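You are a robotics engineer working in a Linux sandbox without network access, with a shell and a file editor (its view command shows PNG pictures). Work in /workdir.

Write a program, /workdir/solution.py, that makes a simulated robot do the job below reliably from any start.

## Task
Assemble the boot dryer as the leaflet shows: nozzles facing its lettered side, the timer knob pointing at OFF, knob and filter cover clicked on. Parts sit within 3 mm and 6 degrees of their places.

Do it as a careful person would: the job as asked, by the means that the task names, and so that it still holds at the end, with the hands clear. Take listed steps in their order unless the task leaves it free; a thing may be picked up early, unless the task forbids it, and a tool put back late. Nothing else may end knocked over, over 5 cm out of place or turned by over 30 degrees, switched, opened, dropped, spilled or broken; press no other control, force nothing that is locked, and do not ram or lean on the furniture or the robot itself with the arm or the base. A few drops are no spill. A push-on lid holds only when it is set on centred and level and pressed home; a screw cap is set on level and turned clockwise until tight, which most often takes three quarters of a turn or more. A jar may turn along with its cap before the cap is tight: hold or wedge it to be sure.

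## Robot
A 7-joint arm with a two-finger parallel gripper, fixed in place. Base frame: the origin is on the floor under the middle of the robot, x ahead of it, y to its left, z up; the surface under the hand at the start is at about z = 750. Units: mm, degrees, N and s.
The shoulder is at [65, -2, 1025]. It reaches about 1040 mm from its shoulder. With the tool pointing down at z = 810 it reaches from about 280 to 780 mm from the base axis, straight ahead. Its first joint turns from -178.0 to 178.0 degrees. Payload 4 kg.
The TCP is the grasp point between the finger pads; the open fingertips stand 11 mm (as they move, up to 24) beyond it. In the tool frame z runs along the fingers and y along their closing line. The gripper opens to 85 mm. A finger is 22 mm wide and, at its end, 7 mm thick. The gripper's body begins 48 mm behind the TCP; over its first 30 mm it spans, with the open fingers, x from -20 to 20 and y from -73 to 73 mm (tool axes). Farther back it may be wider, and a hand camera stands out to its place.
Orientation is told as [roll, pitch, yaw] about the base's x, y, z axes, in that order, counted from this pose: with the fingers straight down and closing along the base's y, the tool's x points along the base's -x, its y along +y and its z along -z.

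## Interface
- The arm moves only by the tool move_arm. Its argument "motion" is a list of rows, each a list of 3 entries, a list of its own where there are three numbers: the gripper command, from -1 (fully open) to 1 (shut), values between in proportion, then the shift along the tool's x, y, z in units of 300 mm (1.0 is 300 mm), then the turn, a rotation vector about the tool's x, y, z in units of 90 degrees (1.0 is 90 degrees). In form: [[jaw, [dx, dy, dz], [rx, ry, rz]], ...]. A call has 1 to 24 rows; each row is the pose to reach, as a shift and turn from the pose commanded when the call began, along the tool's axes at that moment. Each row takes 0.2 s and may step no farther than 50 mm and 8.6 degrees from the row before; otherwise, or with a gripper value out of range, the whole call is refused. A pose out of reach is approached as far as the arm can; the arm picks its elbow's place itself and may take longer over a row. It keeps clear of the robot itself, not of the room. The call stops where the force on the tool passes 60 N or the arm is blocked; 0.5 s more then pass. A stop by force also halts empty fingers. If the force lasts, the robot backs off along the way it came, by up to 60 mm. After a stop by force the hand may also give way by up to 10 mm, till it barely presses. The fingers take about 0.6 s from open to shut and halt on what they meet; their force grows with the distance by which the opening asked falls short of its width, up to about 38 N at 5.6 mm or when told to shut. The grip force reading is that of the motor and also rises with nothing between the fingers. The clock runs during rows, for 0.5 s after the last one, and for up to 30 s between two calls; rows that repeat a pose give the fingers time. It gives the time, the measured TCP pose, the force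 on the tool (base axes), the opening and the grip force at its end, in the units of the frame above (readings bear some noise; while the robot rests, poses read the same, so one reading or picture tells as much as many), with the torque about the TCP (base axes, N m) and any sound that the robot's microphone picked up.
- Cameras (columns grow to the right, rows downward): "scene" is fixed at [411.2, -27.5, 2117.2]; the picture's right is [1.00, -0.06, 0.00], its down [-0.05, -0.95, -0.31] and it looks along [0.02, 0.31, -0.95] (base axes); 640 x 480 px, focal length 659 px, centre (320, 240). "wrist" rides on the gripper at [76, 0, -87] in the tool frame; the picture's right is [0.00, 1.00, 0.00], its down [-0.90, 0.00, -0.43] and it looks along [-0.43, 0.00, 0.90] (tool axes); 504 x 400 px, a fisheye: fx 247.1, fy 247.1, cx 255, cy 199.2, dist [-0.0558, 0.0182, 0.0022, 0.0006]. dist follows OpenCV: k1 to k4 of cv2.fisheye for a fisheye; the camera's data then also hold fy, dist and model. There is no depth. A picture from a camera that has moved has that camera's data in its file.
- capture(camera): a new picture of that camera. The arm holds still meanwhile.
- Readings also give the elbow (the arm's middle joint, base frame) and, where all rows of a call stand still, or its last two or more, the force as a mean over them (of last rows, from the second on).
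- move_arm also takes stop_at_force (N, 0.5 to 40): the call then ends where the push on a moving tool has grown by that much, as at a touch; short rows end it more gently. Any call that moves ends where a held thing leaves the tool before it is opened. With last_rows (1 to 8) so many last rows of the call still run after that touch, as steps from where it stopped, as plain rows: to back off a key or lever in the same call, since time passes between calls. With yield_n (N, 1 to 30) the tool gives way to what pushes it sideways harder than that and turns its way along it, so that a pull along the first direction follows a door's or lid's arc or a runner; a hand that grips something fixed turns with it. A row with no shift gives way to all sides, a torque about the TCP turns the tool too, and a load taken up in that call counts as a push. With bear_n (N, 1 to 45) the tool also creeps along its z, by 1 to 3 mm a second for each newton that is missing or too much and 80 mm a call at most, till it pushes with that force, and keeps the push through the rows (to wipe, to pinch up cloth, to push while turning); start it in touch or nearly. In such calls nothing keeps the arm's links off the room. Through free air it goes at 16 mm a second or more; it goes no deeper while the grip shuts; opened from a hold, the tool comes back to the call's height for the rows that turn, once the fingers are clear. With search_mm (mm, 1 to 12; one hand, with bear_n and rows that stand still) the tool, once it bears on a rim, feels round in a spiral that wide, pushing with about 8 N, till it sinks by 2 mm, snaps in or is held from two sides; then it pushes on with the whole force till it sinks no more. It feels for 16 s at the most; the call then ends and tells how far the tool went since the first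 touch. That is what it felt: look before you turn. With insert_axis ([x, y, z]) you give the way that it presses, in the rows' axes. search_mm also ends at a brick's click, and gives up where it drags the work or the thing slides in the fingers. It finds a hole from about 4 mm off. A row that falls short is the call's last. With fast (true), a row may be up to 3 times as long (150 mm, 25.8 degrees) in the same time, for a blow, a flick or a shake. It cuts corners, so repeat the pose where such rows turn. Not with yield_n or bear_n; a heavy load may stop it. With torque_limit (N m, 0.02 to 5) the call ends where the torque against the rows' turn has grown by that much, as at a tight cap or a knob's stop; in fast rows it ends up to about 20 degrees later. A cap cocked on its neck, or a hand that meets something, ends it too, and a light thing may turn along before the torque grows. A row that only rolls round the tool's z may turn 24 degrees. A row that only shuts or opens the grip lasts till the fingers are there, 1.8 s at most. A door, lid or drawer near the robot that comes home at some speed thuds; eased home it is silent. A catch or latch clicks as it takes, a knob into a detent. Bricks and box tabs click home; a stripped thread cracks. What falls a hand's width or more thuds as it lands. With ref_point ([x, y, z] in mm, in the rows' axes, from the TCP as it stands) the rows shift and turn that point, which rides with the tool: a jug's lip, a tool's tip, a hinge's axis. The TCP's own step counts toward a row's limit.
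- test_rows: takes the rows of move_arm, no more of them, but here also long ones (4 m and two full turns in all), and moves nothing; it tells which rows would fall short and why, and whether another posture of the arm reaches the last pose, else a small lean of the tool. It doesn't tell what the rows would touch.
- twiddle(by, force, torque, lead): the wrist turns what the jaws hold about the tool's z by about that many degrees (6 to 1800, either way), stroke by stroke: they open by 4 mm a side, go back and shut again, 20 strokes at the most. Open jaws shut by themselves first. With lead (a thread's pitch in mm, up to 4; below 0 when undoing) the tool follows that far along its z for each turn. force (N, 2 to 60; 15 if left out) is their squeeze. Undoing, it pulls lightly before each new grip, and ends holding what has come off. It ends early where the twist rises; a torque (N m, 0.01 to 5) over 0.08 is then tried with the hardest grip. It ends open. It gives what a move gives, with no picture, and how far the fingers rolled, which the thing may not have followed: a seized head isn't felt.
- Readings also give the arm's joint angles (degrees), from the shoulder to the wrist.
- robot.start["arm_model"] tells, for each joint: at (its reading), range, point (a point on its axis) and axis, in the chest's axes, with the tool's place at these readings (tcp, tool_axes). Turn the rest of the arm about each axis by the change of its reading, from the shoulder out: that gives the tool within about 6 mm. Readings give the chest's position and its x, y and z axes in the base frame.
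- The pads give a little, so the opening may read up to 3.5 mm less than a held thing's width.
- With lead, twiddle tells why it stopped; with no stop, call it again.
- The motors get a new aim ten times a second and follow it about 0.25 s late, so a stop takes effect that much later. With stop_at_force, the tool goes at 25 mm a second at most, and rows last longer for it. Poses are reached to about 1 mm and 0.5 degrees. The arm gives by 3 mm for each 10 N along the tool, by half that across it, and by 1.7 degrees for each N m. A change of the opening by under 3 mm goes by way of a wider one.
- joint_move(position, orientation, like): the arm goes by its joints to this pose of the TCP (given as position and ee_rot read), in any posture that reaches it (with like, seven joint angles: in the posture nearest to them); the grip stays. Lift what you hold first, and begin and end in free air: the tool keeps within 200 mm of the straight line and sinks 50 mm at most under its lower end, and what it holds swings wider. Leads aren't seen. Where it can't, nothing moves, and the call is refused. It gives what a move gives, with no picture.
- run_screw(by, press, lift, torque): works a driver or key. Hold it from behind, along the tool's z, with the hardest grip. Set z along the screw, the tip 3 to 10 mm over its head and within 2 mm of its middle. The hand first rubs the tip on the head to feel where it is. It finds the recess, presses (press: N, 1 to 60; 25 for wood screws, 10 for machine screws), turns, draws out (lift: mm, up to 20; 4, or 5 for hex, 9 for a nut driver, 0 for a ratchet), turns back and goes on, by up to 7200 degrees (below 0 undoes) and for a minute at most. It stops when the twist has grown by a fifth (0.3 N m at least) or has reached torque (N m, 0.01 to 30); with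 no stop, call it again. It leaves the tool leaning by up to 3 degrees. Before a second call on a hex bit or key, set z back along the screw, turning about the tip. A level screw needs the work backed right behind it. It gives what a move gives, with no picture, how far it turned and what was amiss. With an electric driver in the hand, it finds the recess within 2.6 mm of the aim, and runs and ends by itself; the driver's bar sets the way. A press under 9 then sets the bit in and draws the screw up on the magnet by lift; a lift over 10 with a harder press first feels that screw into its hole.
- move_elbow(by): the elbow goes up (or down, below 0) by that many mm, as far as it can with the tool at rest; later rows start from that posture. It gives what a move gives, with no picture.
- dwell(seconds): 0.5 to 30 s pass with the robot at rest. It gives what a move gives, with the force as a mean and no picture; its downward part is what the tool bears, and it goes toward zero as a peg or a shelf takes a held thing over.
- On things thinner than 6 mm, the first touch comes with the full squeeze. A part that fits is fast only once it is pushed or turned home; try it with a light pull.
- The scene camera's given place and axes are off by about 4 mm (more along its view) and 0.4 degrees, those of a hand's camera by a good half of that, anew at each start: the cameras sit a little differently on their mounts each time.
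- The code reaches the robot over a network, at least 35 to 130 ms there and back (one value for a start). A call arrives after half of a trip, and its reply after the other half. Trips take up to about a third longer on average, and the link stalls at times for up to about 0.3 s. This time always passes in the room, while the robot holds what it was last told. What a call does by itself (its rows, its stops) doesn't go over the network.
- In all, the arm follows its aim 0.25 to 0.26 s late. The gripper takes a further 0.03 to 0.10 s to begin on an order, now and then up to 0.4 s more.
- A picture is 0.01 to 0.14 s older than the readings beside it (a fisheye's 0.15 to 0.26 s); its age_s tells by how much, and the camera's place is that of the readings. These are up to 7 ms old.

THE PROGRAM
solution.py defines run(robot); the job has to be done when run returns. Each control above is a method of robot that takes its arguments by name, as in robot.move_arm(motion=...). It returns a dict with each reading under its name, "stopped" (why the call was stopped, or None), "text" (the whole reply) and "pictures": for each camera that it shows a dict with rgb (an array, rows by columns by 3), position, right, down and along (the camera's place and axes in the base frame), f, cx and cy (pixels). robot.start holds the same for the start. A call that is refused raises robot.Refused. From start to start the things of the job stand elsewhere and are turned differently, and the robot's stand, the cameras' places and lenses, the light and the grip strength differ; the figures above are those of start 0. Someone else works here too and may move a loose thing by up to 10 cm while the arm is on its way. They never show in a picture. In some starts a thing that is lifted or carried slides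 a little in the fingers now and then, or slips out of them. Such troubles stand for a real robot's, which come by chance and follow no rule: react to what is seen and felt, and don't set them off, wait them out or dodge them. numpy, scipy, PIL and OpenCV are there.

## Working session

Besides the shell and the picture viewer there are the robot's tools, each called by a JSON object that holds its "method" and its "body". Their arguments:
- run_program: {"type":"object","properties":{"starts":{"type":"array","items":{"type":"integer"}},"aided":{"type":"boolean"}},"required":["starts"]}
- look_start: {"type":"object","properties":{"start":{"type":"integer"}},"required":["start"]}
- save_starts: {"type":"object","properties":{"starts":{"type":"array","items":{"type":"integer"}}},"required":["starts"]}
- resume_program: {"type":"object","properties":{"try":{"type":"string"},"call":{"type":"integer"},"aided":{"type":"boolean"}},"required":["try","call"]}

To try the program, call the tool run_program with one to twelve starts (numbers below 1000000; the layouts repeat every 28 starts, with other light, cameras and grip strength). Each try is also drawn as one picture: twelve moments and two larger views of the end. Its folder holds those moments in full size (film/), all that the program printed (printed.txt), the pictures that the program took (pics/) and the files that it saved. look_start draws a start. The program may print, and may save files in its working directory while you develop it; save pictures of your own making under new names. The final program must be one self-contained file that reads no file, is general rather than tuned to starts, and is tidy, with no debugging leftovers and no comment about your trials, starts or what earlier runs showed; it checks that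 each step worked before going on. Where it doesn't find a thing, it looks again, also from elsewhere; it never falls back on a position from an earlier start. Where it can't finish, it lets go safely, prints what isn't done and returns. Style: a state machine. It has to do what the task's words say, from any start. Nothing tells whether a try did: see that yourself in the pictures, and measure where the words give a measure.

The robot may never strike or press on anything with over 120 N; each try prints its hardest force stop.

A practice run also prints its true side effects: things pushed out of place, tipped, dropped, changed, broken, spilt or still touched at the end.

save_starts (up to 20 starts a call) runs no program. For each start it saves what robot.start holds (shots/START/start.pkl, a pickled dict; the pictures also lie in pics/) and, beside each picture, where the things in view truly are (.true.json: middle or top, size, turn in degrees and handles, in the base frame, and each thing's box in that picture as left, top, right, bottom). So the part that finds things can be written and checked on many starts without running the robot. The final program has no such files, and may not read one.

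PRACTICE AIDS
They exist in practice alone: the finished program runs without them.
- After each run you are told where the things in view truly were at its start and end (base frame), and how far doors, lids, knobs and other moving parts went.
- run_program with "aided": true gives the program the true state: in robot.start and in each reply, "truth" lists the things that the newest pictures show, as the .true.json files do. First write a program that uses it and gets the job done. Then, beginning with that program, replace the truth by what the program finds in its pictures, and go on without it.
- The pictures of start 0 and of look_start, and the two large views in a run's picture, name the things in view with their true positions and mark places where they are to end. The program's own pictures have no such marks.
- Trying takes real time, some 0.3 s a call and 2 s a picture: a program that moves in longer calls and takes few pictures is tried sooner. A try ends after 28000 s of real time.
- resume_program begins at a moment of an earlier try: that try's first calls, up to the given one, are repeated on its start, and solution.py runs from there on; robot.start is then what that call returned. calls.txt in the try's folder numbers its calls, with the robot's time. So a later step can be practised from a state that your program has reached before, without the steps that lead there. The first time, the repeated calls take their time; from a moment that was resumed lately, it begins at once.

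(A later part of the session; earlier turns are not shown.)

```bash
cd /workdir && cat src/60_arm.py src/65_scene.py
```

```text
# ----------------------------------------------------------------------------
# The arm: what it reaches, and the calls that move it.
# ----------------------------------------------------------------------------

CAMERA_OUTWARD = TOOL_DOWN @ yawed(180)
ROW_SHIFT, ROW_TURN, MOST_ROWS = 45.0, 8.0, 24
LEAST_RADIUS = 190.0    # of the wrist from the robot's column


class Reach:
    """The arm as shoulder, elbow and wrist, with the elbow up."""

    def __init__(self, start):
        model = start["arm_model"]
        points = np.array(model["point"], float)
        self.shoulder = np.array(start["chest position"]) + (*points[0, :2], points[1, 2])
        self.upper, self.fore = np.linalg.norm(points[[3, 5]] - points[[1, 3]], axis=1)
        self.hand = np.linalg.norm(model["tcp"] - points[5])
        self.longest = self.upper + self.fore - 6
        self.ranges = np.array(model["range"], float) + (3, -3)
        self.ranges[4:] = (-100, 100), (10, self.ranges[5, 1]), self.ranges[6] + (5, -5)

    def wrist(self, tool):
        return tool[..., :3, 3] - self.hand * tool[..., :3, 2]

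    def postures(self, tools):
        """For a stack of tool poses: whether the arm can take them, its joint angles, and the elbow's place."""
        span = self.wrist(tools) - self.shoulder
        distance = np.linalg.norm(span, axis=1)
        length = np.clip(distance, self.upper - self.fore + 1, self.longest)
        raised = np.arccos((self.upper ** 2 + length ** 2 - self.fore ** 2) / (2 * self.upper * length))
        bend = np.degrees(np.arccos((length ** 2 - self.upper ** 2 - self.fore ** 2) / (2 * self.upper * self.fore)))
        swing, pitch = heading(span), np.degrees(np.arccos(span[:, 2] / distance) - raised)
        upper_arm, forearm = (Rotation.from_euler("ZY", np.c_[swing, down], degrees=True) for down in (pitch, pitch + bend))
        hand = forearm.inv().as_matrix() @ tools[:, :3, :3]
        joints = np.c_[swing, pitch, 0 * swing, bend, -heading(hand[:, :, 2]), tilt_of(hand), heading(hand[:, 2])]
        possible = (length == distance) & (np.hypot(span[:, 0], span[:, 1]) > LEAST_RADIUS)
        possible &= np.all((joints >= self.ranges[:, 0]) & (joints <= self.ranges[:, 1]), 1)
        return possible, joints, self.shoulder + upper_arm.apply(UP * self.upper)

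    def posture(self, tool):
        return tuple(values[0] for values in self.postures(tool[None]))

    def attainable(self, tool):
        """A pose near this one that the arm can take: drawn in or out, and less twisted if need be."""
        polar = self.polar(tool)
        easy = np.r_[polar[:3], 0, 25, polar[5] / 2]
        for values in np.linspace(polar, easy, 21):
            tool = self.from_polar(*values)
            span = self.wrist(tool) - self.shoulder
            radius = np.hypot(*span[:2])
            farthest = np.sqrt(max((self.longest - 1) ** 2 - span[2] ** 2, 0))
            tool = shifted(tool, np.r_[span[:2], 0] * (min(max(radius, LEAST_RADIUS + 10), farthest) / radius - 1))
            if self.posture(tool)[0]:
                break
        return tool

    def polar(self, tool):
        """Bearing, distance and height from the shoulder; lean (sideways, outward) and twist."""
        span = tool[:3, 3] - self.shoulder
        local = yawed(-heading(span)) @ tool[:3, :3]
        axis = unit(np.cross(-UP, local[:, 2])) * (180 - tilt_of(local))
        twist = heading(turn(-axis) @ local[:, 0])
        return np.array([heading(span), np.hypot(*span[:2]), tool[2, 3], axis[0], -axis[1], twist])

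    def from_polar(self, bearing, distance, height, sideways=0.0, outward=0.0, twist=0.0):
        position = np.r_[self.shoulder[:2], height] + yawed(bearing) @ (distance, 0, 0)
        return pose(position, yawed(bearing) @ turn([sideways, -outward, 0]) @ yawed(twist) @ CAMERA_OUTWARD)

    def arc(self, start, goal):
        """Poses on a way round the shoulder."""
        return [self.attainable(self.from_polar(*values)) for values in np.linspace(self.polar(start), self.polar(goal), 9)[1:]]

    def track(self, start, goal, step, via=()):
        """Level poses from start to goal, turning on the way so that the wrist never winds past its stop."""
        first, last = self.polar(start), self.polar(goal)
        corners = np.array([start[:3, 3], *via, goal[:3, 3]]) - self.shoulder
        run = np.r_[0, np.cumsum(flat_distance(corners[1:], corners[:-1]) + 1e-6)]
        bearing, _, _, sideways, outward, twist = last - first
        steps = int(max(run[-1] / step, np.linalg.norm([sideways, outward, bearing + twist]) / (ROW_TURN - 1))) + 1
        places = np.array([np.interp(np.linspace(0, run[-1], steps + 1), run, corners[:, k]) for k in (0, 1)]).T
        return np.array([self.from_polar(heading(place), np.hypot(*place), first[2], *lean)
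                         for place, lean in zip(places, np.linspace(first[3:], last[3:], steps + 1))])


def straight(start, goal, step=ROW_SHIFT):
    """Evenly spaced poses after start, up to goal."""
    shift, angle = goal[:3, 3] - start[:3, 3], turn_vector(start[:3, :3].T @ goal[:3, :3])
    steps = int(max(np.linalg.norm(shift) / step, np.linalg.norm(angle) / ROW_TURN)) + 1
    return [pose(start[:3, 3] + shift * k / steps, start[:3, :3] @ turn(angle * k / steps))
            for k in range(1, steps + 1)]


def backed_off(tool, distance):
    return shifted(tool, -distance * tool[..., :3, 2])


class Arm:
    """Moves the robot. Poses are in the frame in which the wrist camera's place is given."""

    def __init__(self, robot):
        self.robot, self.reading = robot, robot.start
        self.reach = Reach(robot.start)
        self.lens = np.zeros(7)
        self.offset = np.zeros(3)
        self.jaw = -1.0
        self.clicked = False

    @property
    def tool(self):
        rotation = Rotation.from_euler("xyz", self.reading["ee_rot"], degrees=True).as_matrix() @ TOOL_DOWN
        return pose(self.reading["position"] + self.offset, rotation)

    @property
    def opening(self):
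        return self.reading["width"]

    @property
    def push(self):
        """The force with which the surroundings hold the tool up."""
        return self.reading["wrist_force"][2]

    def look(self):
        view = View(self.robot.capture(camera="wrist")["pictures"]["wrist"], self.lens, self.opening)
        self.offset = view.tool[:3, 3] - self.reading["position"]
        return view

    def send(self, poses, **options):
        back = inverse(self.tool)
        rows = [[self.jaw, ((back @ p)[:3, 3] / 300).tolist(), (turn_vector(back @ p) / 90).tolist()] for p in poses]
        self.reading = self.robot.move_arm(motion=rows, **options)
        sounds = "".join(line for line in self.reading["text"].splitlines() if line.startswith("heard"))
        self.clicked |= "snap" in sounds or "click" in sounds
        return not self.reading["stopped"]

    def follow(self, path, step=ROW_SHIFT, **options):
        """Go through the poses and come to rest. False if the arm was stopped or fell short."""
        path = list(path)
        while path:
            rows = []
            while path and len(rows) < MOST_ROWS - 2:
                leg = straight(rows[-1] if rows else self.tool, path[0], step)
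                room = MOST_ROWS - 2 - len(rows)
                rows += leg[:room]
                if len(leg) <= room:
                    path.pop(0)
            if not self.send(rows + rows[-1:] * 2, **options):
                return False
            miss = inverse(self.tool) @ rows[-1]
            if np.linalg.norm(miss[:3, 3]) > 12 or np.linalg.norm(turn_vector(miss)) > 4:
                return False
        return True

    def settle(self, goal):
        """Go to a near pose, and correct until the tool is well within a millimetre of it."""
        for _ in range(3):
            if not self.follow([goal], 10, stop_at_force=8) or flat_distance(self.tool[:3, 3], goal[:3, 3]) < 0.8:
                break

    def feel_down(self, force, radius):
        """Bear down on a rim and feel round until the held thing sinks in."""
        self.send([self.tool] * 4, bear_n=force, search_mm=radius, insert_axis=(-self.tool[2, :3]).tolist())

    def push_down(self, distance, force, step=1.0):
        self.follow([shifted(self.tool, -distance * UP)], step, stop_at_force=max(force - max(self.push, 0), 2))

    def ease_off(self):
        """Rise until the tool hardly presses; the arm gives by 0.3 mm for each newton."""
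        if self.push > 2:
            self.follow([shifted(self.tool, 0.3 * self.push * UP)])

    def raise_elbow(self):
        possible, _, elbow = self.reach.posture(self.tool)
        sag = elbow[2] - self.reading["elbow"][2]
        if possible and sag > 30:
            self.reading = self.robot.move_elbow(by=float(sag))

    def mend_posture(self):
        """The elbow and the upper arm's roll drift in long moves. Only for use in free air."""
        self.raise_elbow()
        if abs(self.reading["joint angles"][2]) > 30:
            self.jump(self.tool)

    def set_opening(self, opening):
        """Takes effect with the next move."""
        self.jaw = float(np.clip(1 - 2 * opening / FULL_OPENING, -1, 1))

    def grip(self, opening, at=None):
        self.set_opening(opening)
        return self.send([self.tool if at is None else at] * 5)

    def jump(self, goal):
        """Go by the joints, into the elbow-up posture."""
        possible, joints, _ = self.reach.posture(goal)
        if not possible:
            return False
        angles = Rotation.from_matrix(goal[:3, :3] @ TOOL_DOWN).as_euler("xyz", degrees=True)
        try:
            self.reading = self.robot.joint_move(position=(goal[:3, 3] - self.offset).tolist(),
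                                                 orientation=angles.tolist(), like=joints.tolist())
        except self.robot.Refused:
            return False
        return not self.reading["stopped"]


# ----------------------------------------------------------------------------
# What is known of the table.
# ----------------------------------------------------------------------------

CLUTTER_HEIGHT = 40.0
FARTHEST_ASTRAY = 250.0     # beyond the kit's area
RELIEF_HALF, RELIEF_CELL = 800.0, 2.0


def disc(radius, cell):
    return cv2.getStructuringElement(cv2.MORPH_ELLIPSE, (2 * int(radius / cell) + 1,) * 2)


@dataclass
class Scene:
    base: np.ndarray = None
    leaflet: np.ndarray = None
    loose: list = field(default_factory=list)
    filled: list = field(default_factory=list)
    clutter: np.ndarray = field(default_factory=lambda: np.zeros((0, 3)))
    refuted: list = field(default_factory=list)     # places where something only looked like a part
    borders: np.ndarray = None      # of the area that the kit stands on, which is surely table
    ceiling: float = 0.0            # no lost part can reach higher

    @property
    def floor(self):
        return self.base[2, 3]

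    @property
    def dryer(self):
        return dryer_shape(tuple(self.filled)), self.base

    def bodies(self, without=None):
        leaflet = [] if self.leaflet is None else [(LEAFLET.shape, self.leaflet)]
        return [self.dryer, *leaflet, *(part.body for part in self.loose if part is not without)]

    def points(self, without=None):
        return np.vstack([apply(frame, shape.cloud) for shape, frame in self.bodies(without)])

    def place_of(self, seat):
        return self.base @ seat.frame

    def open_seats(self):
        """The empty seats of the first unfinished step."""
        remaining = ([seat for seat in step if seat not in self.filled] for step in STEPS)
        return next((seats for seats in remaining if seats), [])

    def missing(self, kind):
        needed = sum(seat.kind is kind for seat in SEATS if seat not in self.filled)
        return needed - sum(part.kind is kind for part in self.loose)

    @property
    def complete(self):
        return all(self.missing(kind) <= 0 for kind in PART_KINDS)

    def on_deck(self, point):
        return bool(np.all(np.abs(apply(inverse(self.base), point)[:2]) < DECK_HALF + 5))

    def inside(self, points):
        """How far the points lie within the kit's area."""
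        return -np.max(points[..., :2] @ self.borders[:, :2].T + self.borders[:, 2], -1)

    def doubt(self, part):
        """How much less a match counts for what is known of its place."""
        cluttered = np.sum(flat_distance(self.clutter, part.centre) < 12) > 15
        return 0.12 * cluttered + 0.15 * sum(np.linalg.norm(part.centre - place) < 10 for place in self.refuted)

    def has_room_for(self, part):
        """Whether a part could be there, given the table and the other things."""
        seated = [Thing(seat.kind, self.place_of(seat)) for seat in self.filled]
        buried = self.on_deck(part.centre) and part.centre[2] < self.floor + DECK_HEIGHT
        astray = self.borders is not None and self.inside(part.centre) < -FARTHEST_ASTRAY
        return not buried and not astray and all(
            np.linalg.norm(part.centre - other.centre) > 28 for other in self.loose + seated)

    def add(self, part):
        self.loose.append(part)
        self.clutter = self.clutter[flat_distance(self.clutter, part.centre) > part.kind.shape.radius]

    def set_aside(self, part):
        """Treat something that was taken for a part as clutter."""
        self.loose.remove(part)
        self.refuted.append(part.centre)
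        self.clutter = np.vstack([self.clutter, apply(part.frame, part.kind.shape.cloud)])

    def note_obstacle(self, tool, opening):
        tips = [(0, side * (opening / 2 + 4), tip_length(opening)) for side in (-1, 1)]
        self.clutter = np.vstack([self.clutter, apply(tool, tips)])

    def map_table(self, table):
        """Note the kit's area, and the things on the table that are no part of the kit."""
        fixed = [apply(frame, shape.corners) for shape, frame in self.bodies()[:len(self.bodies()) - len(self.loose)]]
        self.borders = ConvexHull(np.vstack([*fixed, *(part.centre for part in self.loose)])[:, :2]).equations
        covered = np.zeros(table.times_seen.shape, np.uint8)
        for part in self.loose:
            cells = (apply(part.frame, part.kind.shape.corners) - table.points[0, 0])[:, :2] / CELL
            cv2.fillConvexPoly(covered, cv2.convexHull(cells.round().astype(np.int32)), 1)
        bare, covered = table.bare(), cv2.dilate(covered, disc(14, CELL)) > 0
        labels = cv2.connectedComponents(cv2.erode(np.uint8(bare), disc(4, CELL)))[1]
        near_base = (flat_distance(table.points, self.base[:3, 3]) < 200) & (labels > 0)
        top = np.uint8(labels == np.bincount(labels[near_base], minlength=2)[1:].argmax() + 1)
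        outline = cv2.fillConvexPoly(np.zeros_like(top), cv2.convexHull(cv2.findNonZero(top)), 1) > 0
        strange = np.uint8(outline & ~bare & ~covered & (table.times_seen > 1))
        self.clutter = table.points[cv2.morphologyEx(strange, cv2.MORPH_OPEN, disc(8, CELL)) > 0] + CLUTTER_HEIGHT * UP


class Relief:
    """How high things stand on the table, on a grid."""

    def __init__(self, scene, points):
        self.floor, self.corner = scene.floor, scene.base[:2, 3] - RELIEF_HALF
        self.heights = np.zeros((int(2 * RELIEF_HALF / RELIEF_CELL),) * 2, np.float32)
        np.maximum.at(self.heights, self.cells(points), points[:, 2] - self.floor)
        self.heights = cv2.morphologyEx(self.heights, cv2.MORPH_CLOSE, disc(8, RELIEF_CELL))
        self._grown = {}

    def cells(self, points):
        index = np.clip((points[..., :2] - self.corner) / RELIEF_CELL, 0, len(self.heights) - 1).astype(np.int32)
        return index[..., 1], index[..., 0]

    def shortfall(self, points, margin):
        """How far each set of points would have to rise to clear everything by the margin."""
        if margin not in self._grown:
            raised = np.where(self.heights > 0, self.heights + np.float32(0.7 * margin), np.float32(2.5))
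            self._grown[margin] = cv2.dilate(raised, disc(margin, RELIEF_CELL)) + np.float32(self.floor)
        return (self._grown[margin][self.cells(points)] - points[..., 2]).max(-1)

    def resting_heights(self, points, middle, ticks):
        """The height of the origin of a cloud of points that is let down at each place of a square grid."""
        points = points[np.argsort(points[:, 2])]
        points = points[np.unique((points[:, :2] / 5).round(), axis=0, return_index=True)[1]]
        stride = round((ticks[1] - ticks[0]) / RELIEF_CELL)
        padded, size = np.pad(self.heights, 200), stride * len(ticks)
        corners = np.int32((points[:, :2] + middle[:2] + ticks[0] - self.corner) / RELIEF_CELL) + 200
        heights = np.zeros((len(ticks),) * 2, np.float32)
        for (column, row), depth in zip(corners, np.float32(points[:, 2])):
            np.maximum(heights, padded[row:row + size:stride, column:column + size:stride] - depth, out=heights)
        return heights + self.floor

    def supports(self, part):
        """Whether the part rests on what is there, neither floating nor buried."""
        points = apply(part.frame, part.kind.shape.cloud)
        gaps = points[:, 2] - self.floor - self.heights[self.cells(points)]
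        return gaps.min() < 8 and np.mean(gaps < -4) < 0.4

    def room(self, points):
        """The distance from each point to the nearest thing."""
        return cv2.distanceTransform(np.uint8(self.heights == 0), cv2.DIST_L2, 5)[self.cells(points)] * RELIEF_CELL
```

```bash
cd /workdir && cat src/47_fallen.py src/45_find.py
```

```text
# ----------------------------------------------------------------------------
# Finding fallen parts, which may lie in any way on the table or on other things.
# ----------------------------------------------------------------------------

UNSURE = 0.35       # the evidence from a pixel that tells nothing


def cube(middle, half, cell):
    ticks = span(half, cell)
    return middle + np.stack(np.meshgrid(ticks, ticks, ticks, indexing="ij"), -1)


def centred(kind, centre, rotation):
    return pose(centre - rotation @ kind.shape.centre, rotation)


@lru_cache(maxsize=None)
def attitudes(spins):
    """Rotations about 15 degrees apart, with so many turns about the part's own axis."""
    angles = [(azimuth, tilt, spin) for tilt in range(0, 181, 15)
              for azimuth in np.linspace(0, 360, max(round(24 * np.sin(np.radians(tilt))), 1), endpoint=False)
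              for spin in np.linspace(0, 360, spins, endpoint=False)]
    return Rotation.from_euler("ZXZ", angles, degrees=True).as_matrix()


def colour_evidence(view, colour, others):
    """For each pixel, from 0 to 1, whether it shows that colour and no known thing accounts for it."""
    like = view.like(colour) * (1 if np.ptp(colour) else ramp(darkness(view.blurred(0.7)[0], 71), 0.3, 0.55))
    like = cv2.dilate(np.float32(like), np.ones((3, 3)))
    alike = [(loft, frame) for shape, frame in others for loft in shape.lofts
             if any(band and likeness(np.float32(band), colour) > 0.5 for _, band in loft)]
    covered = np.zeros(like.shape, np.uint8)
    for loft, frame in alike + [(loft, frame) for shape, frame in view.blockers for loft in shape.lofts]:
        pixels = view.project(apply(frame, np.vstack([points for points, _ in loft])))
        cv2.fillConvexPoly(covered, cv2.convexHull(pixels.round().astype(np.int32)), 1)
    return np.where(cv2.dilate(covered, np.ones((5, 5))), np.minimum(like, UNSURE), like)


def poses_by_colour(views, kind, middle, half, floor, others):
    """For each of the likeliest places, the poses in which the part best fills a patch of its colour."""
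    evidence = [colour_evidence(view, kind.colour, others) for view in views]

    def coloured(points):
        pixels = [view.project(points) for view in views]
        return np.mean([np.where(view.in_picture(at), sample(image, at), UNSURE)
                        for view, image, at in zip(views, evidence, pixels)], 0, dtype=np.float32)

    shape, cell = kind.shape, 3.0
    grid = np.meshgrid(middle[0] + span(half, 6), middle[1] + span(half, 6), floor + np.arange(6, 270, 6))
    space = np.stack(grid, -1)
    blobs = gaussian_filter(coloured(space), shape.radius / 20, mode="nearest")
    rotations = attitudes(24 if kind is NOZZLE else 1)
    points = (shape.cloud[::len(shape.cloud) // 50] - shape.centre) @ np.swapaxes(rotations, 1, 2)
    shifts = cube(0, 12, 2 * cell if kind is NOZZLE else cell).reshape(-1, 3)
    for _ in range(4):
        place = space.reshape(-1, 3)[blobs.argmax()]
        if blobs.max() < 0.8 * UNSURE:
            return
        blobs[np.linalg.norm(space - place, axis=-1) < 1.3 * shape.radius] = 0
        nearby = cube(place, shape.radius + 18, cell)
        volume = coloured(nearby) * (nearby[..., 2] > floor - 4)
        strides = np.array(volume.strides) // volume.itemsize
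        cells = np.int32((points / cell).round() @ strides) + volume.size // 2
        scores = np.array([volume.ravel()[cells + int(shift @ strides / cell)].mean(1) for shift in shifts])
        yield [centred(kind, place + shifts[scores[:, k].argmax()], rotations[k])
               for k in np.argsort(-scores.max(0))[:40]]


def tube_likeness(view, centres, axes):
    """Roughly, how well the picture shows the sides and rims of air tubes with these centres and axes."""
    side = unit(np.cross(axes, view.eye - centres))
    middle = view.project(centres)
    basis = np.stack([view.project(centres + way) - middle for way in (axes, side, np.cross(side, axes))], 1)
    sides = [(along, across, 0) for along in (-24, -2, 20, 42) for across in (-19, 19)]
    rims = [(along, radius * across, radius * towards) for along, radius in ((-48, 14), (-32, 19), (48, 19))
            for across, towards in ((-0.5, 0.87), (0.5, 0.87))]
    pixels = middle[:, None] + np.float32(sides + rims) @ np.float32(basis)
    gx, gy = (sample(image.mean(-1), pixels) for image in view.blurred(1.4)[1:])
    nx, ny = unit(basis[:, 1]).T[..., None]
    across, along = (gx * nx + gy * ny) ** 2, (gx * ny - gy * nx) ** 2
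    agreement = np.hstack([across[:, :len(sides)], along[:, len(sides):]]) / (across + along + 8)
    inside = sample(view.like(GREY), middle[:, None] + np.float32([[-20], [10], [35]]) * basis[:, None, 0])
    return np.where(view.in_picture(middle), agreement.mean(1) * inside.mean(1), UNSURE / 2)


def poses_at_rest(views, middle, half, relief):
    """For each of the likeliest places, poses of an air tube that rests on what is there. Its grey is the table's."""
    shape, ticks, found = TUBE.shape, span(half, 4), []
    places = np.dstack(np.meshgrid(middle[0] + ticks, middle[1] + ticks)).reshape(-1, 2)
    for azimuth in range(0, 360, 10):
        rotations = np.array([yawed(azimuth) @ turn([tilt, 0, 0]) for tilt in range(0, 181, 10)])
        heights = np.array([relief.resting_heights((shape.cloud - shape.centre) @ rotation.T, middle, ticks).ravel()
                            for rotation in rotations])
        around = np.pad(heights, ((1, 1), (0, 0)), constant_values=-np.inf if azimuth else np.inf)
        tilts, where = np.nonzero((heights <= around[:-2]) & (heights <= around[2:]))
        centres = np.c_[places[where], heights[tilts, where]]
        scores = np.mean([tube_likeness(view, centres, rotations[tilts, :, 2]) for view in views], 0)
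        found += [(scores[k], centres[k], rotations[tilts[k]]) for k in np.argsort(-scores)[:300]]
    found.sort(key=lambda match: -match[0])
    for _ in range(10 if half > 100 else 4):
        near = [np.linalg.norm(centre - found[0][1]) < 24 for _, centre, _ in found]
        yield [centred(TUBE, *match[1:]) for match in itertools.islice(itertools.compress(found, near), 8)]
        found = [match for match, taken in zip(found, near) if not taken]


def laid_flat(part, levels):
    """The part in those of its resting poses on level surfaces that are close to its pose."""
    kind, rotation = part.kind, part.frame[:3, :3]
    if kind is not NOZZLE:
        rotation = rotation @ yawed(heading(rotation[2]) - 90)
    rest = max(kind.rests, key=lambda rest: rest[2] @ rotation[2])
    frames = (resting_pose(kind, tipped(rotation @ rest[2]) @ rotation, part.centre, level) for level in levels)
    before = apply(centred(kind, part.centre, rotation), kind.shape.corners)
    return [Thing(kind, frame) for frame in frames
            if np.linalg.norm(apply(frame, kind.shape.corners) - before, axis=1).max() < 10]


def find_fallen(views, kind, middle, half, relief, others):
    """Parts of a kind in any pose around a place, as (score, thing)."""
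    def fitted(start):
        pivot = pose(apply(start, shape.centre))
        return Thing(kind, fit(views, (shape, start), pivot, [4, 4, 4, 8, 8, 8], others, (4, 3, 2, 1.5)), True)

    shape, found, ticks = kind.shape, [], span(4, 2)
    groups = (poses_at_rest(views, middle, half, relief) if kind is TUBE else
              poses_by_colour(views, kind, middle, half, relief.floor, others))
    for starts in groups:
        rough = [best_of(views, (shape, start), slid_about(start, LEVEL, ticks, ticks, ticks), 3) for start in starts]
        parts = [fitted(frame) for frame, _ in sorted(rough, key=lambda match: -match[1])[:3]]
        if kind in (TUBE, EXTENSION):
            parts += [fitted(part.reversed) for part in parts[:2]]
        if kind is FILTER:      # its ends are alike
            parts = [Thing(kind, part.reversed, True) if tilt_of(part.frame) > 90 else part for part in parts]
        parts += [flat for part in parts for flat in laid_flat(part, (relief.floor, relief.floor + DECK_HEIGHT))]
        found += [rated(views, part, others) for part in parts if relief.supports(part)]
    return found


# ----------------------------------------------------------------------------
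# Finding things on the table.
# ----------------------------------------------------------------------------

CELL = 4.0
LEVEL = np.eye(4)


def darkness(rgb, cells):
    """How much darker each spot of a rectified picture is than its surroundings."""
    level = rgb.max(-1)
    around = cv2.morphologyEx(level, cv2.MORPH_CLOSE, cv2.getStructuringElement(cv2.MORPH_ELLIPSE, (cells, cells)))
    return 1 - level / (around + 1)


def peaks(score, points, least, apart, most):
    """The points at the highest local maxima of a score map."""
    top = (score >= cv2.dilate(score, np.ones((3, 3)))) & (score > least)
    found = []
    for point in points[top][np.argsort(-score[top])]:
        if all(flat_distance(point, other) > apart for other in found):
            found.append(point)
            if len(found) == most:
                break
    return found


def top_face(view, kind, frame):
    """The picture of a round part's top, the places of its pixels on the part, and which of them show it."""
    radius, _, height = kind.shape.corners.max(0)
    patch, points = view.rectified(frame @ pose((0, 0, height)), radius, radius / 60)
    flat = apply(inverse(frame), points)[..., :2]
    seen = view.sees(points.reshape(-1, 3)).reshape(flat.shape[:2])
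    return patch, flat, seen & (np.linalg.norm(flat, axis=-1) < 0.88 * radius)


def right_way_round(view, part):
    """The part's pose, reversed if it is the knob or the cover and the end in view calls for it."""
    if part.kind not in (KNOB, COVER):
        return part.frame
    facing = unit(view.eye - part.centre) @ part.frame[:3, 2]
    top_in_view, bottom_in_view = (part.frame, part.reversed) if facing > 0 else (part.reversed, part.frame)
    patch, flat, face = top_face(view, part.kind, top_in_view)
    if abs(facing) < 0.6 or face.mean() < 0.4:
        return part.frame
    if part.kind is KNOB:
        bore = np.linalg.norm(flat, axis=-1) < 2.5
        is_top = np.median(patch[bore][:, 0]) > 0.65 * np.median(patch[face][:, 0])
    else:
        is_top = np.mean(darkness(patch, 11)[face] > 0.12) > 0.12
    return top_in_view if is_top else bottom_in_view


def pointer_heading(view, frame):
    """The direction of the white line on the knob's top in the knob's frame, or None."""
    patch, flat, face = top_face(view, KNOB, frame)
    if face.mean() < 0.3:
        return None
    white = np.where(face, patch[..., 1:].mean(-1) - np.median(patch[face][:, 1:]), 0)
    count, labels = cv2.connectedComponents((white > max(0.45 * white.max(), 15)).astype(np.uint8))
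    line = labels == max(range(1, count), key=lambda label: white[labels == label].sum(), default=-1)
    if line.sum() < 20:
        return None
    middle = np.average(flat[line], 0, white[line])
    spreads, axes = np.linalg.eigh(np.cov(flat[line].T, aweights=white[line]))
    along = axes[:, 1] * np.sign(axes[:, 1] @ middle)
    if not (2 < spreads[1] ** 0.5 < 5.5 and spreads[1] > 3 * spreads[0] and along @ unit(middle) > 0.93):
        return None
    return heading(along)


class TableMap:
    """A square of the table as some views show it, at the height of a level plane."""

    def __init__(self, views, middle, half, height, others=()):
        self.patches, self.seen = [], []
        for view in views:
            patch, self.points = view.rectified(pose((*middle[:2], height)), half, CELL)
            coarse = self.points[::3, ::3]
            seen = view.sees(coarse.reshape(-1, 3), others).reshape(coarse.shape[:2]).astype(np.float32)
            self.patches.append(patch)
            self.seen.append(cv2.resize(seen, patch.shape[:2]) > 0.9)
        self.times_seen = np.sum(self.seen, 0)

    def mean(self, measure, blur):
        total = sum(measure(patch) * seen for patch, seen in zip(self.patches, self.seen))
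        return cv2.GaussianBlur(np.float32(total / (self.times_seen + 0.3)), (0, 0), blur / CELL)

    def bare(self):
        """Where some view shows nothing but the smooth, grey table top."""
        found = False
        for patch, seen in zip(self.patches, self.seen):
            level = patch.mean(-1)
            rough = cv2.morphologyEx(level, cv2.MORPH_GRADIENT, np.ones((3, 3))) > 0.16 * level
            found = found | seen & ~rough & (level > 100) & (np.linalg.norm(chroma(patch), axis=-1) < 0.1)
        return found


def scan(views, shape, starts, half, step, others=()):
    """The best match among the start poses, each slid over the table by up to half."""
    ticks = span(half, step)
    return max((best_of(views, (shape, start), slid_about(start, LEVEL, ticks, ticks, [0]), step, others)
                for start in starts), key=lambda match: match[1])


def turned_about(frame, point, angles):
    return [nudged(frame, [0, 0, 0, 0, 0, angle], pose(point)) for angle in angles]


def find_base(views, floor):
    """The pose of the empty base, found by its five dark collars; or None."""
    collars = np.array([(*np.subtract(at, WELL), 0) for at in SOCKETS])
    angles = np.arange(0, 360, 3)
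    guesses = []
    for view in views:
        table = TableMap([view], view.eye, 640, floor + 64)
        dark = table.mean(lambda patch: darkness(patch, 19), 8)
        for well in peaks(dark, table.points, 0.3, 30, 40):
            places = np.array([well + collars @ yawed(angle).T for angle in angles])
            scores = sample(dark, (places - table.points[0, 0])[..., :2] / CELL).min(1)
            rotation = yawed(angles[scores.argmax()])
            guesses.append((scores.max(), pose(np.r_[well[:2], floor] - rotation @ (*WELL, 0), rotation)))
    for _, frame in sorted(guesses, key=lambda guess: -guess[0])[:4]:
        frame = scan(views, BASE.shape, turned_about(frame, frame[:3, 3], span(4, 2)), 9, 3)[0]
        frame = fit(views, (BASE.shape, frame), frame, [5, 5, 3, 0, 0, 3])
        score, weight = quality(views, (BASE.shape, frame))
        if score > 0.45 and weight > 0.6:
            return frame
    return None


def find_leaflet(views, base):
    """The pose of the leaflet, which stands near the base and roughly faces it; or None."""
    matches = []
    for angle in range(0, 360, 5):
        facing = pose(base[:3, 3], yawed(angle))
        start = facing @ pose((0, 270, 0))
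        frames = slid_about(start, facing, span(180, 15), span(120, 10), [0])
        matches.append(best_of(views, (LEAFLET.shape, start), frames, 12))
    best, best_score = None, 0.3
    for frame, _ in sorted(matches, key=lambda match: -match[1])[:8]:
        frame = scan(views, LEAFLET.shape, turned_about(frame, frame[:3, 3], span(3, 1.5)), 12, 4)[0]
        frame = fit(views, (LEAFLET.shape, frame), frame, [5, 5, 0, 0, 0, 2])
        score = quality(views, (LEAFLET.shape, frame))[0]
        if score > best_score:
            best, best_score = frame, score
    return best


def refit(views, thing, others, slack=4.0):
    """The part's pose refined on the table, and how well the views confirm it."""
    if thing.kind is FILTER and thing.propped and thing.upright:    # black in a dark well, it has no outline
        return thing.frame, 0.0, 0.0
    spin = 8 if thing.kind is NOZZLE or tilt_of(thing.frame) % 180 > 1 else 0
    freedom = [slack, slack, 1, 2, 2, spin] if thing.propped else [slack, slack, 0, 0, 0, spin]
    frame = fit(views, thing.body, pose(thing.centre), freedom, others)
    return frame, *quality(views, (thing.kind.shape, frame), others)


def rated(views, part, others):
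    """A score for a supposed part, and the part with its pose refined. Plain resting poses are preferred."""
    frame, score, weight = refit(views, part, others)
    return score * weight / (weight + 0.2) - 0.04 * part.propped, Thing(part.kind, frame, part.propped)


def find_upright(views, kind, middle, half, floor, others):
    """Parts of a kind that stand in a square of the table, as (score, thing)."""
    def measure(patch):
        return likeness(patch, kind.colour) * (1 if np.ptp(kind.colour) else 2.5 * darkness(patch, 19))

    top, found = kind.shape.corners[:, 2].max(), []
    shares = (0.2, 0.6, 0.97) if top > 60 else (0.5,)
    tables = [TableMap(views, middle, half, floor + share * top, others) for share in shares]
    coloured = np.prod([table.mean(measure, 6) for table in tables], 0) ** (1 / len(tables))
    for place in peaks(coloured, tables[0].points, 0.25, 30, 12):
        near = sorted(views, key=lambda view: np.linalg.norm(view.eye - place))[:5]
        starts = [resting_pose(kind, yawed(angle), place, floor) for angle in range(0, 360, 15 if kind is NOZZLE else 360)]
        frame, rough = scan(near, kind.shape, starts, 18, 3, others)
        if rough > 0.2:
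            found.append(rated(near, Thing(kind, frame), others))
    return found


def find_dryer(views, dryer, others):
    """The pose of a dryer that has been moved some way from where it was; or None."""
    shape, before = dryer
    starts = [start for place in slid_about(before, LEVEL, span(120, 60), span(120, 60), [0])
              for start in turned_about(place, place[:3, 3], span(48, 6))]
    frame = scan(views, shape, starts, 30, 6, others)[0]
    frame = scan(views, shape, turned_about(frame, frame[:3, 3], span(4, 2)), 9, 3, others)[0]
    frame = fit(views, (shape, frame), frame, [5, 5, 0.3, 0, 0, 3], others)
    return frame if quality(views, (shape, frame), others)[0] > 0.45 else None


class GripGauge:
    """Tells how a part sits in the fingers, by comparison with a picture taken just after the grasp."""

    def __init__(self, view, part, grip):
        self.kind, self.pads = part.kind, pose((0, 0, tip_length(part.kind.width) - 12))
        view = view.of_held_part()
        self.first_grip, self.bias = grip, np.eye(4)
        self.first_score, apparent = self.match(view, grip)
        if self.first_score > 0.45:
            self.bias = inverse(apparent) @ grip
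        elif part.kind is NOZZLE or not part.upright:
            score, found = self.search(view, grip)
            if score > 0.45:
                self.first_grip, self.first_score = found, score
        self.first_score = max(self.first_score, 0.45)

    def match(self, view, start):
        slack = [3, 0.7, 3, 1.5, 1.5, 1.5] if self.kind is NOZZLE else [3, 0.4, 3, 0.7, 1.5, 0]
        frame = fit([view], (self.kind.shape, start), self.pads, slack)
        return quality([view], (self.kind.shape, frame))[0], frame

    def search(self, view, grip):
        """The best match if the part may have slid and swung between the pads, and a nozzle also rocked."""
        shape, ticks = self.kind.shape, span(6, 1.2)
        changes = [[x, 0, z, 0, angle, 0] for x, z, angle in itertools.product((-6, 6), (-6, 6, 18), span(24, 3))]
        if self.kind is NOZZLE:
            changes += [[0, 0, 0, *angles] for angles in itertools.product(span(12, 4), (-6, 0, 6), span(12, 4))]
        starts = (nudged(grip, change, self.pads) for change in changes)
        rough = sorted((best_of([view], (shape, start), slid_about(start, self.pads, ticks, [0], ticks), 1.2)
                        for start in starts), key=lambda match: -match[1])
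        doubt = 0.002 if shape.radius > 35 else 0.006      # per degree; a squat part's outline hardly shows a tilt
        matches = [self.match(view, frame) for frame in (grip, *(frame for frame, _ in rough[:12]))]
        return max(((score - doubt * np.linalg.norm(turn_vector(frame @ inverse(grip))), frame)
                    for score, frame in matches), key=lambda match: match[0])

    def score(self, view, grip):
        return quality([view.of_held_part()], (self.kind.shape, grip @ inverse(self.bias)))[0]

    def confirms(self, view, grip):
        return self.score(view, grip) > 0.7 * self.first_score

    def measure(self, view, grip):
        """The part's pose in the tool frame if it has clearly moved from grip, else None."""
        score, found = self.search(view.of_held_part(), grip @ inverse(self.bias))
        return found @ self.bias if score > 1.3 * self.score(view, grip) else None
```

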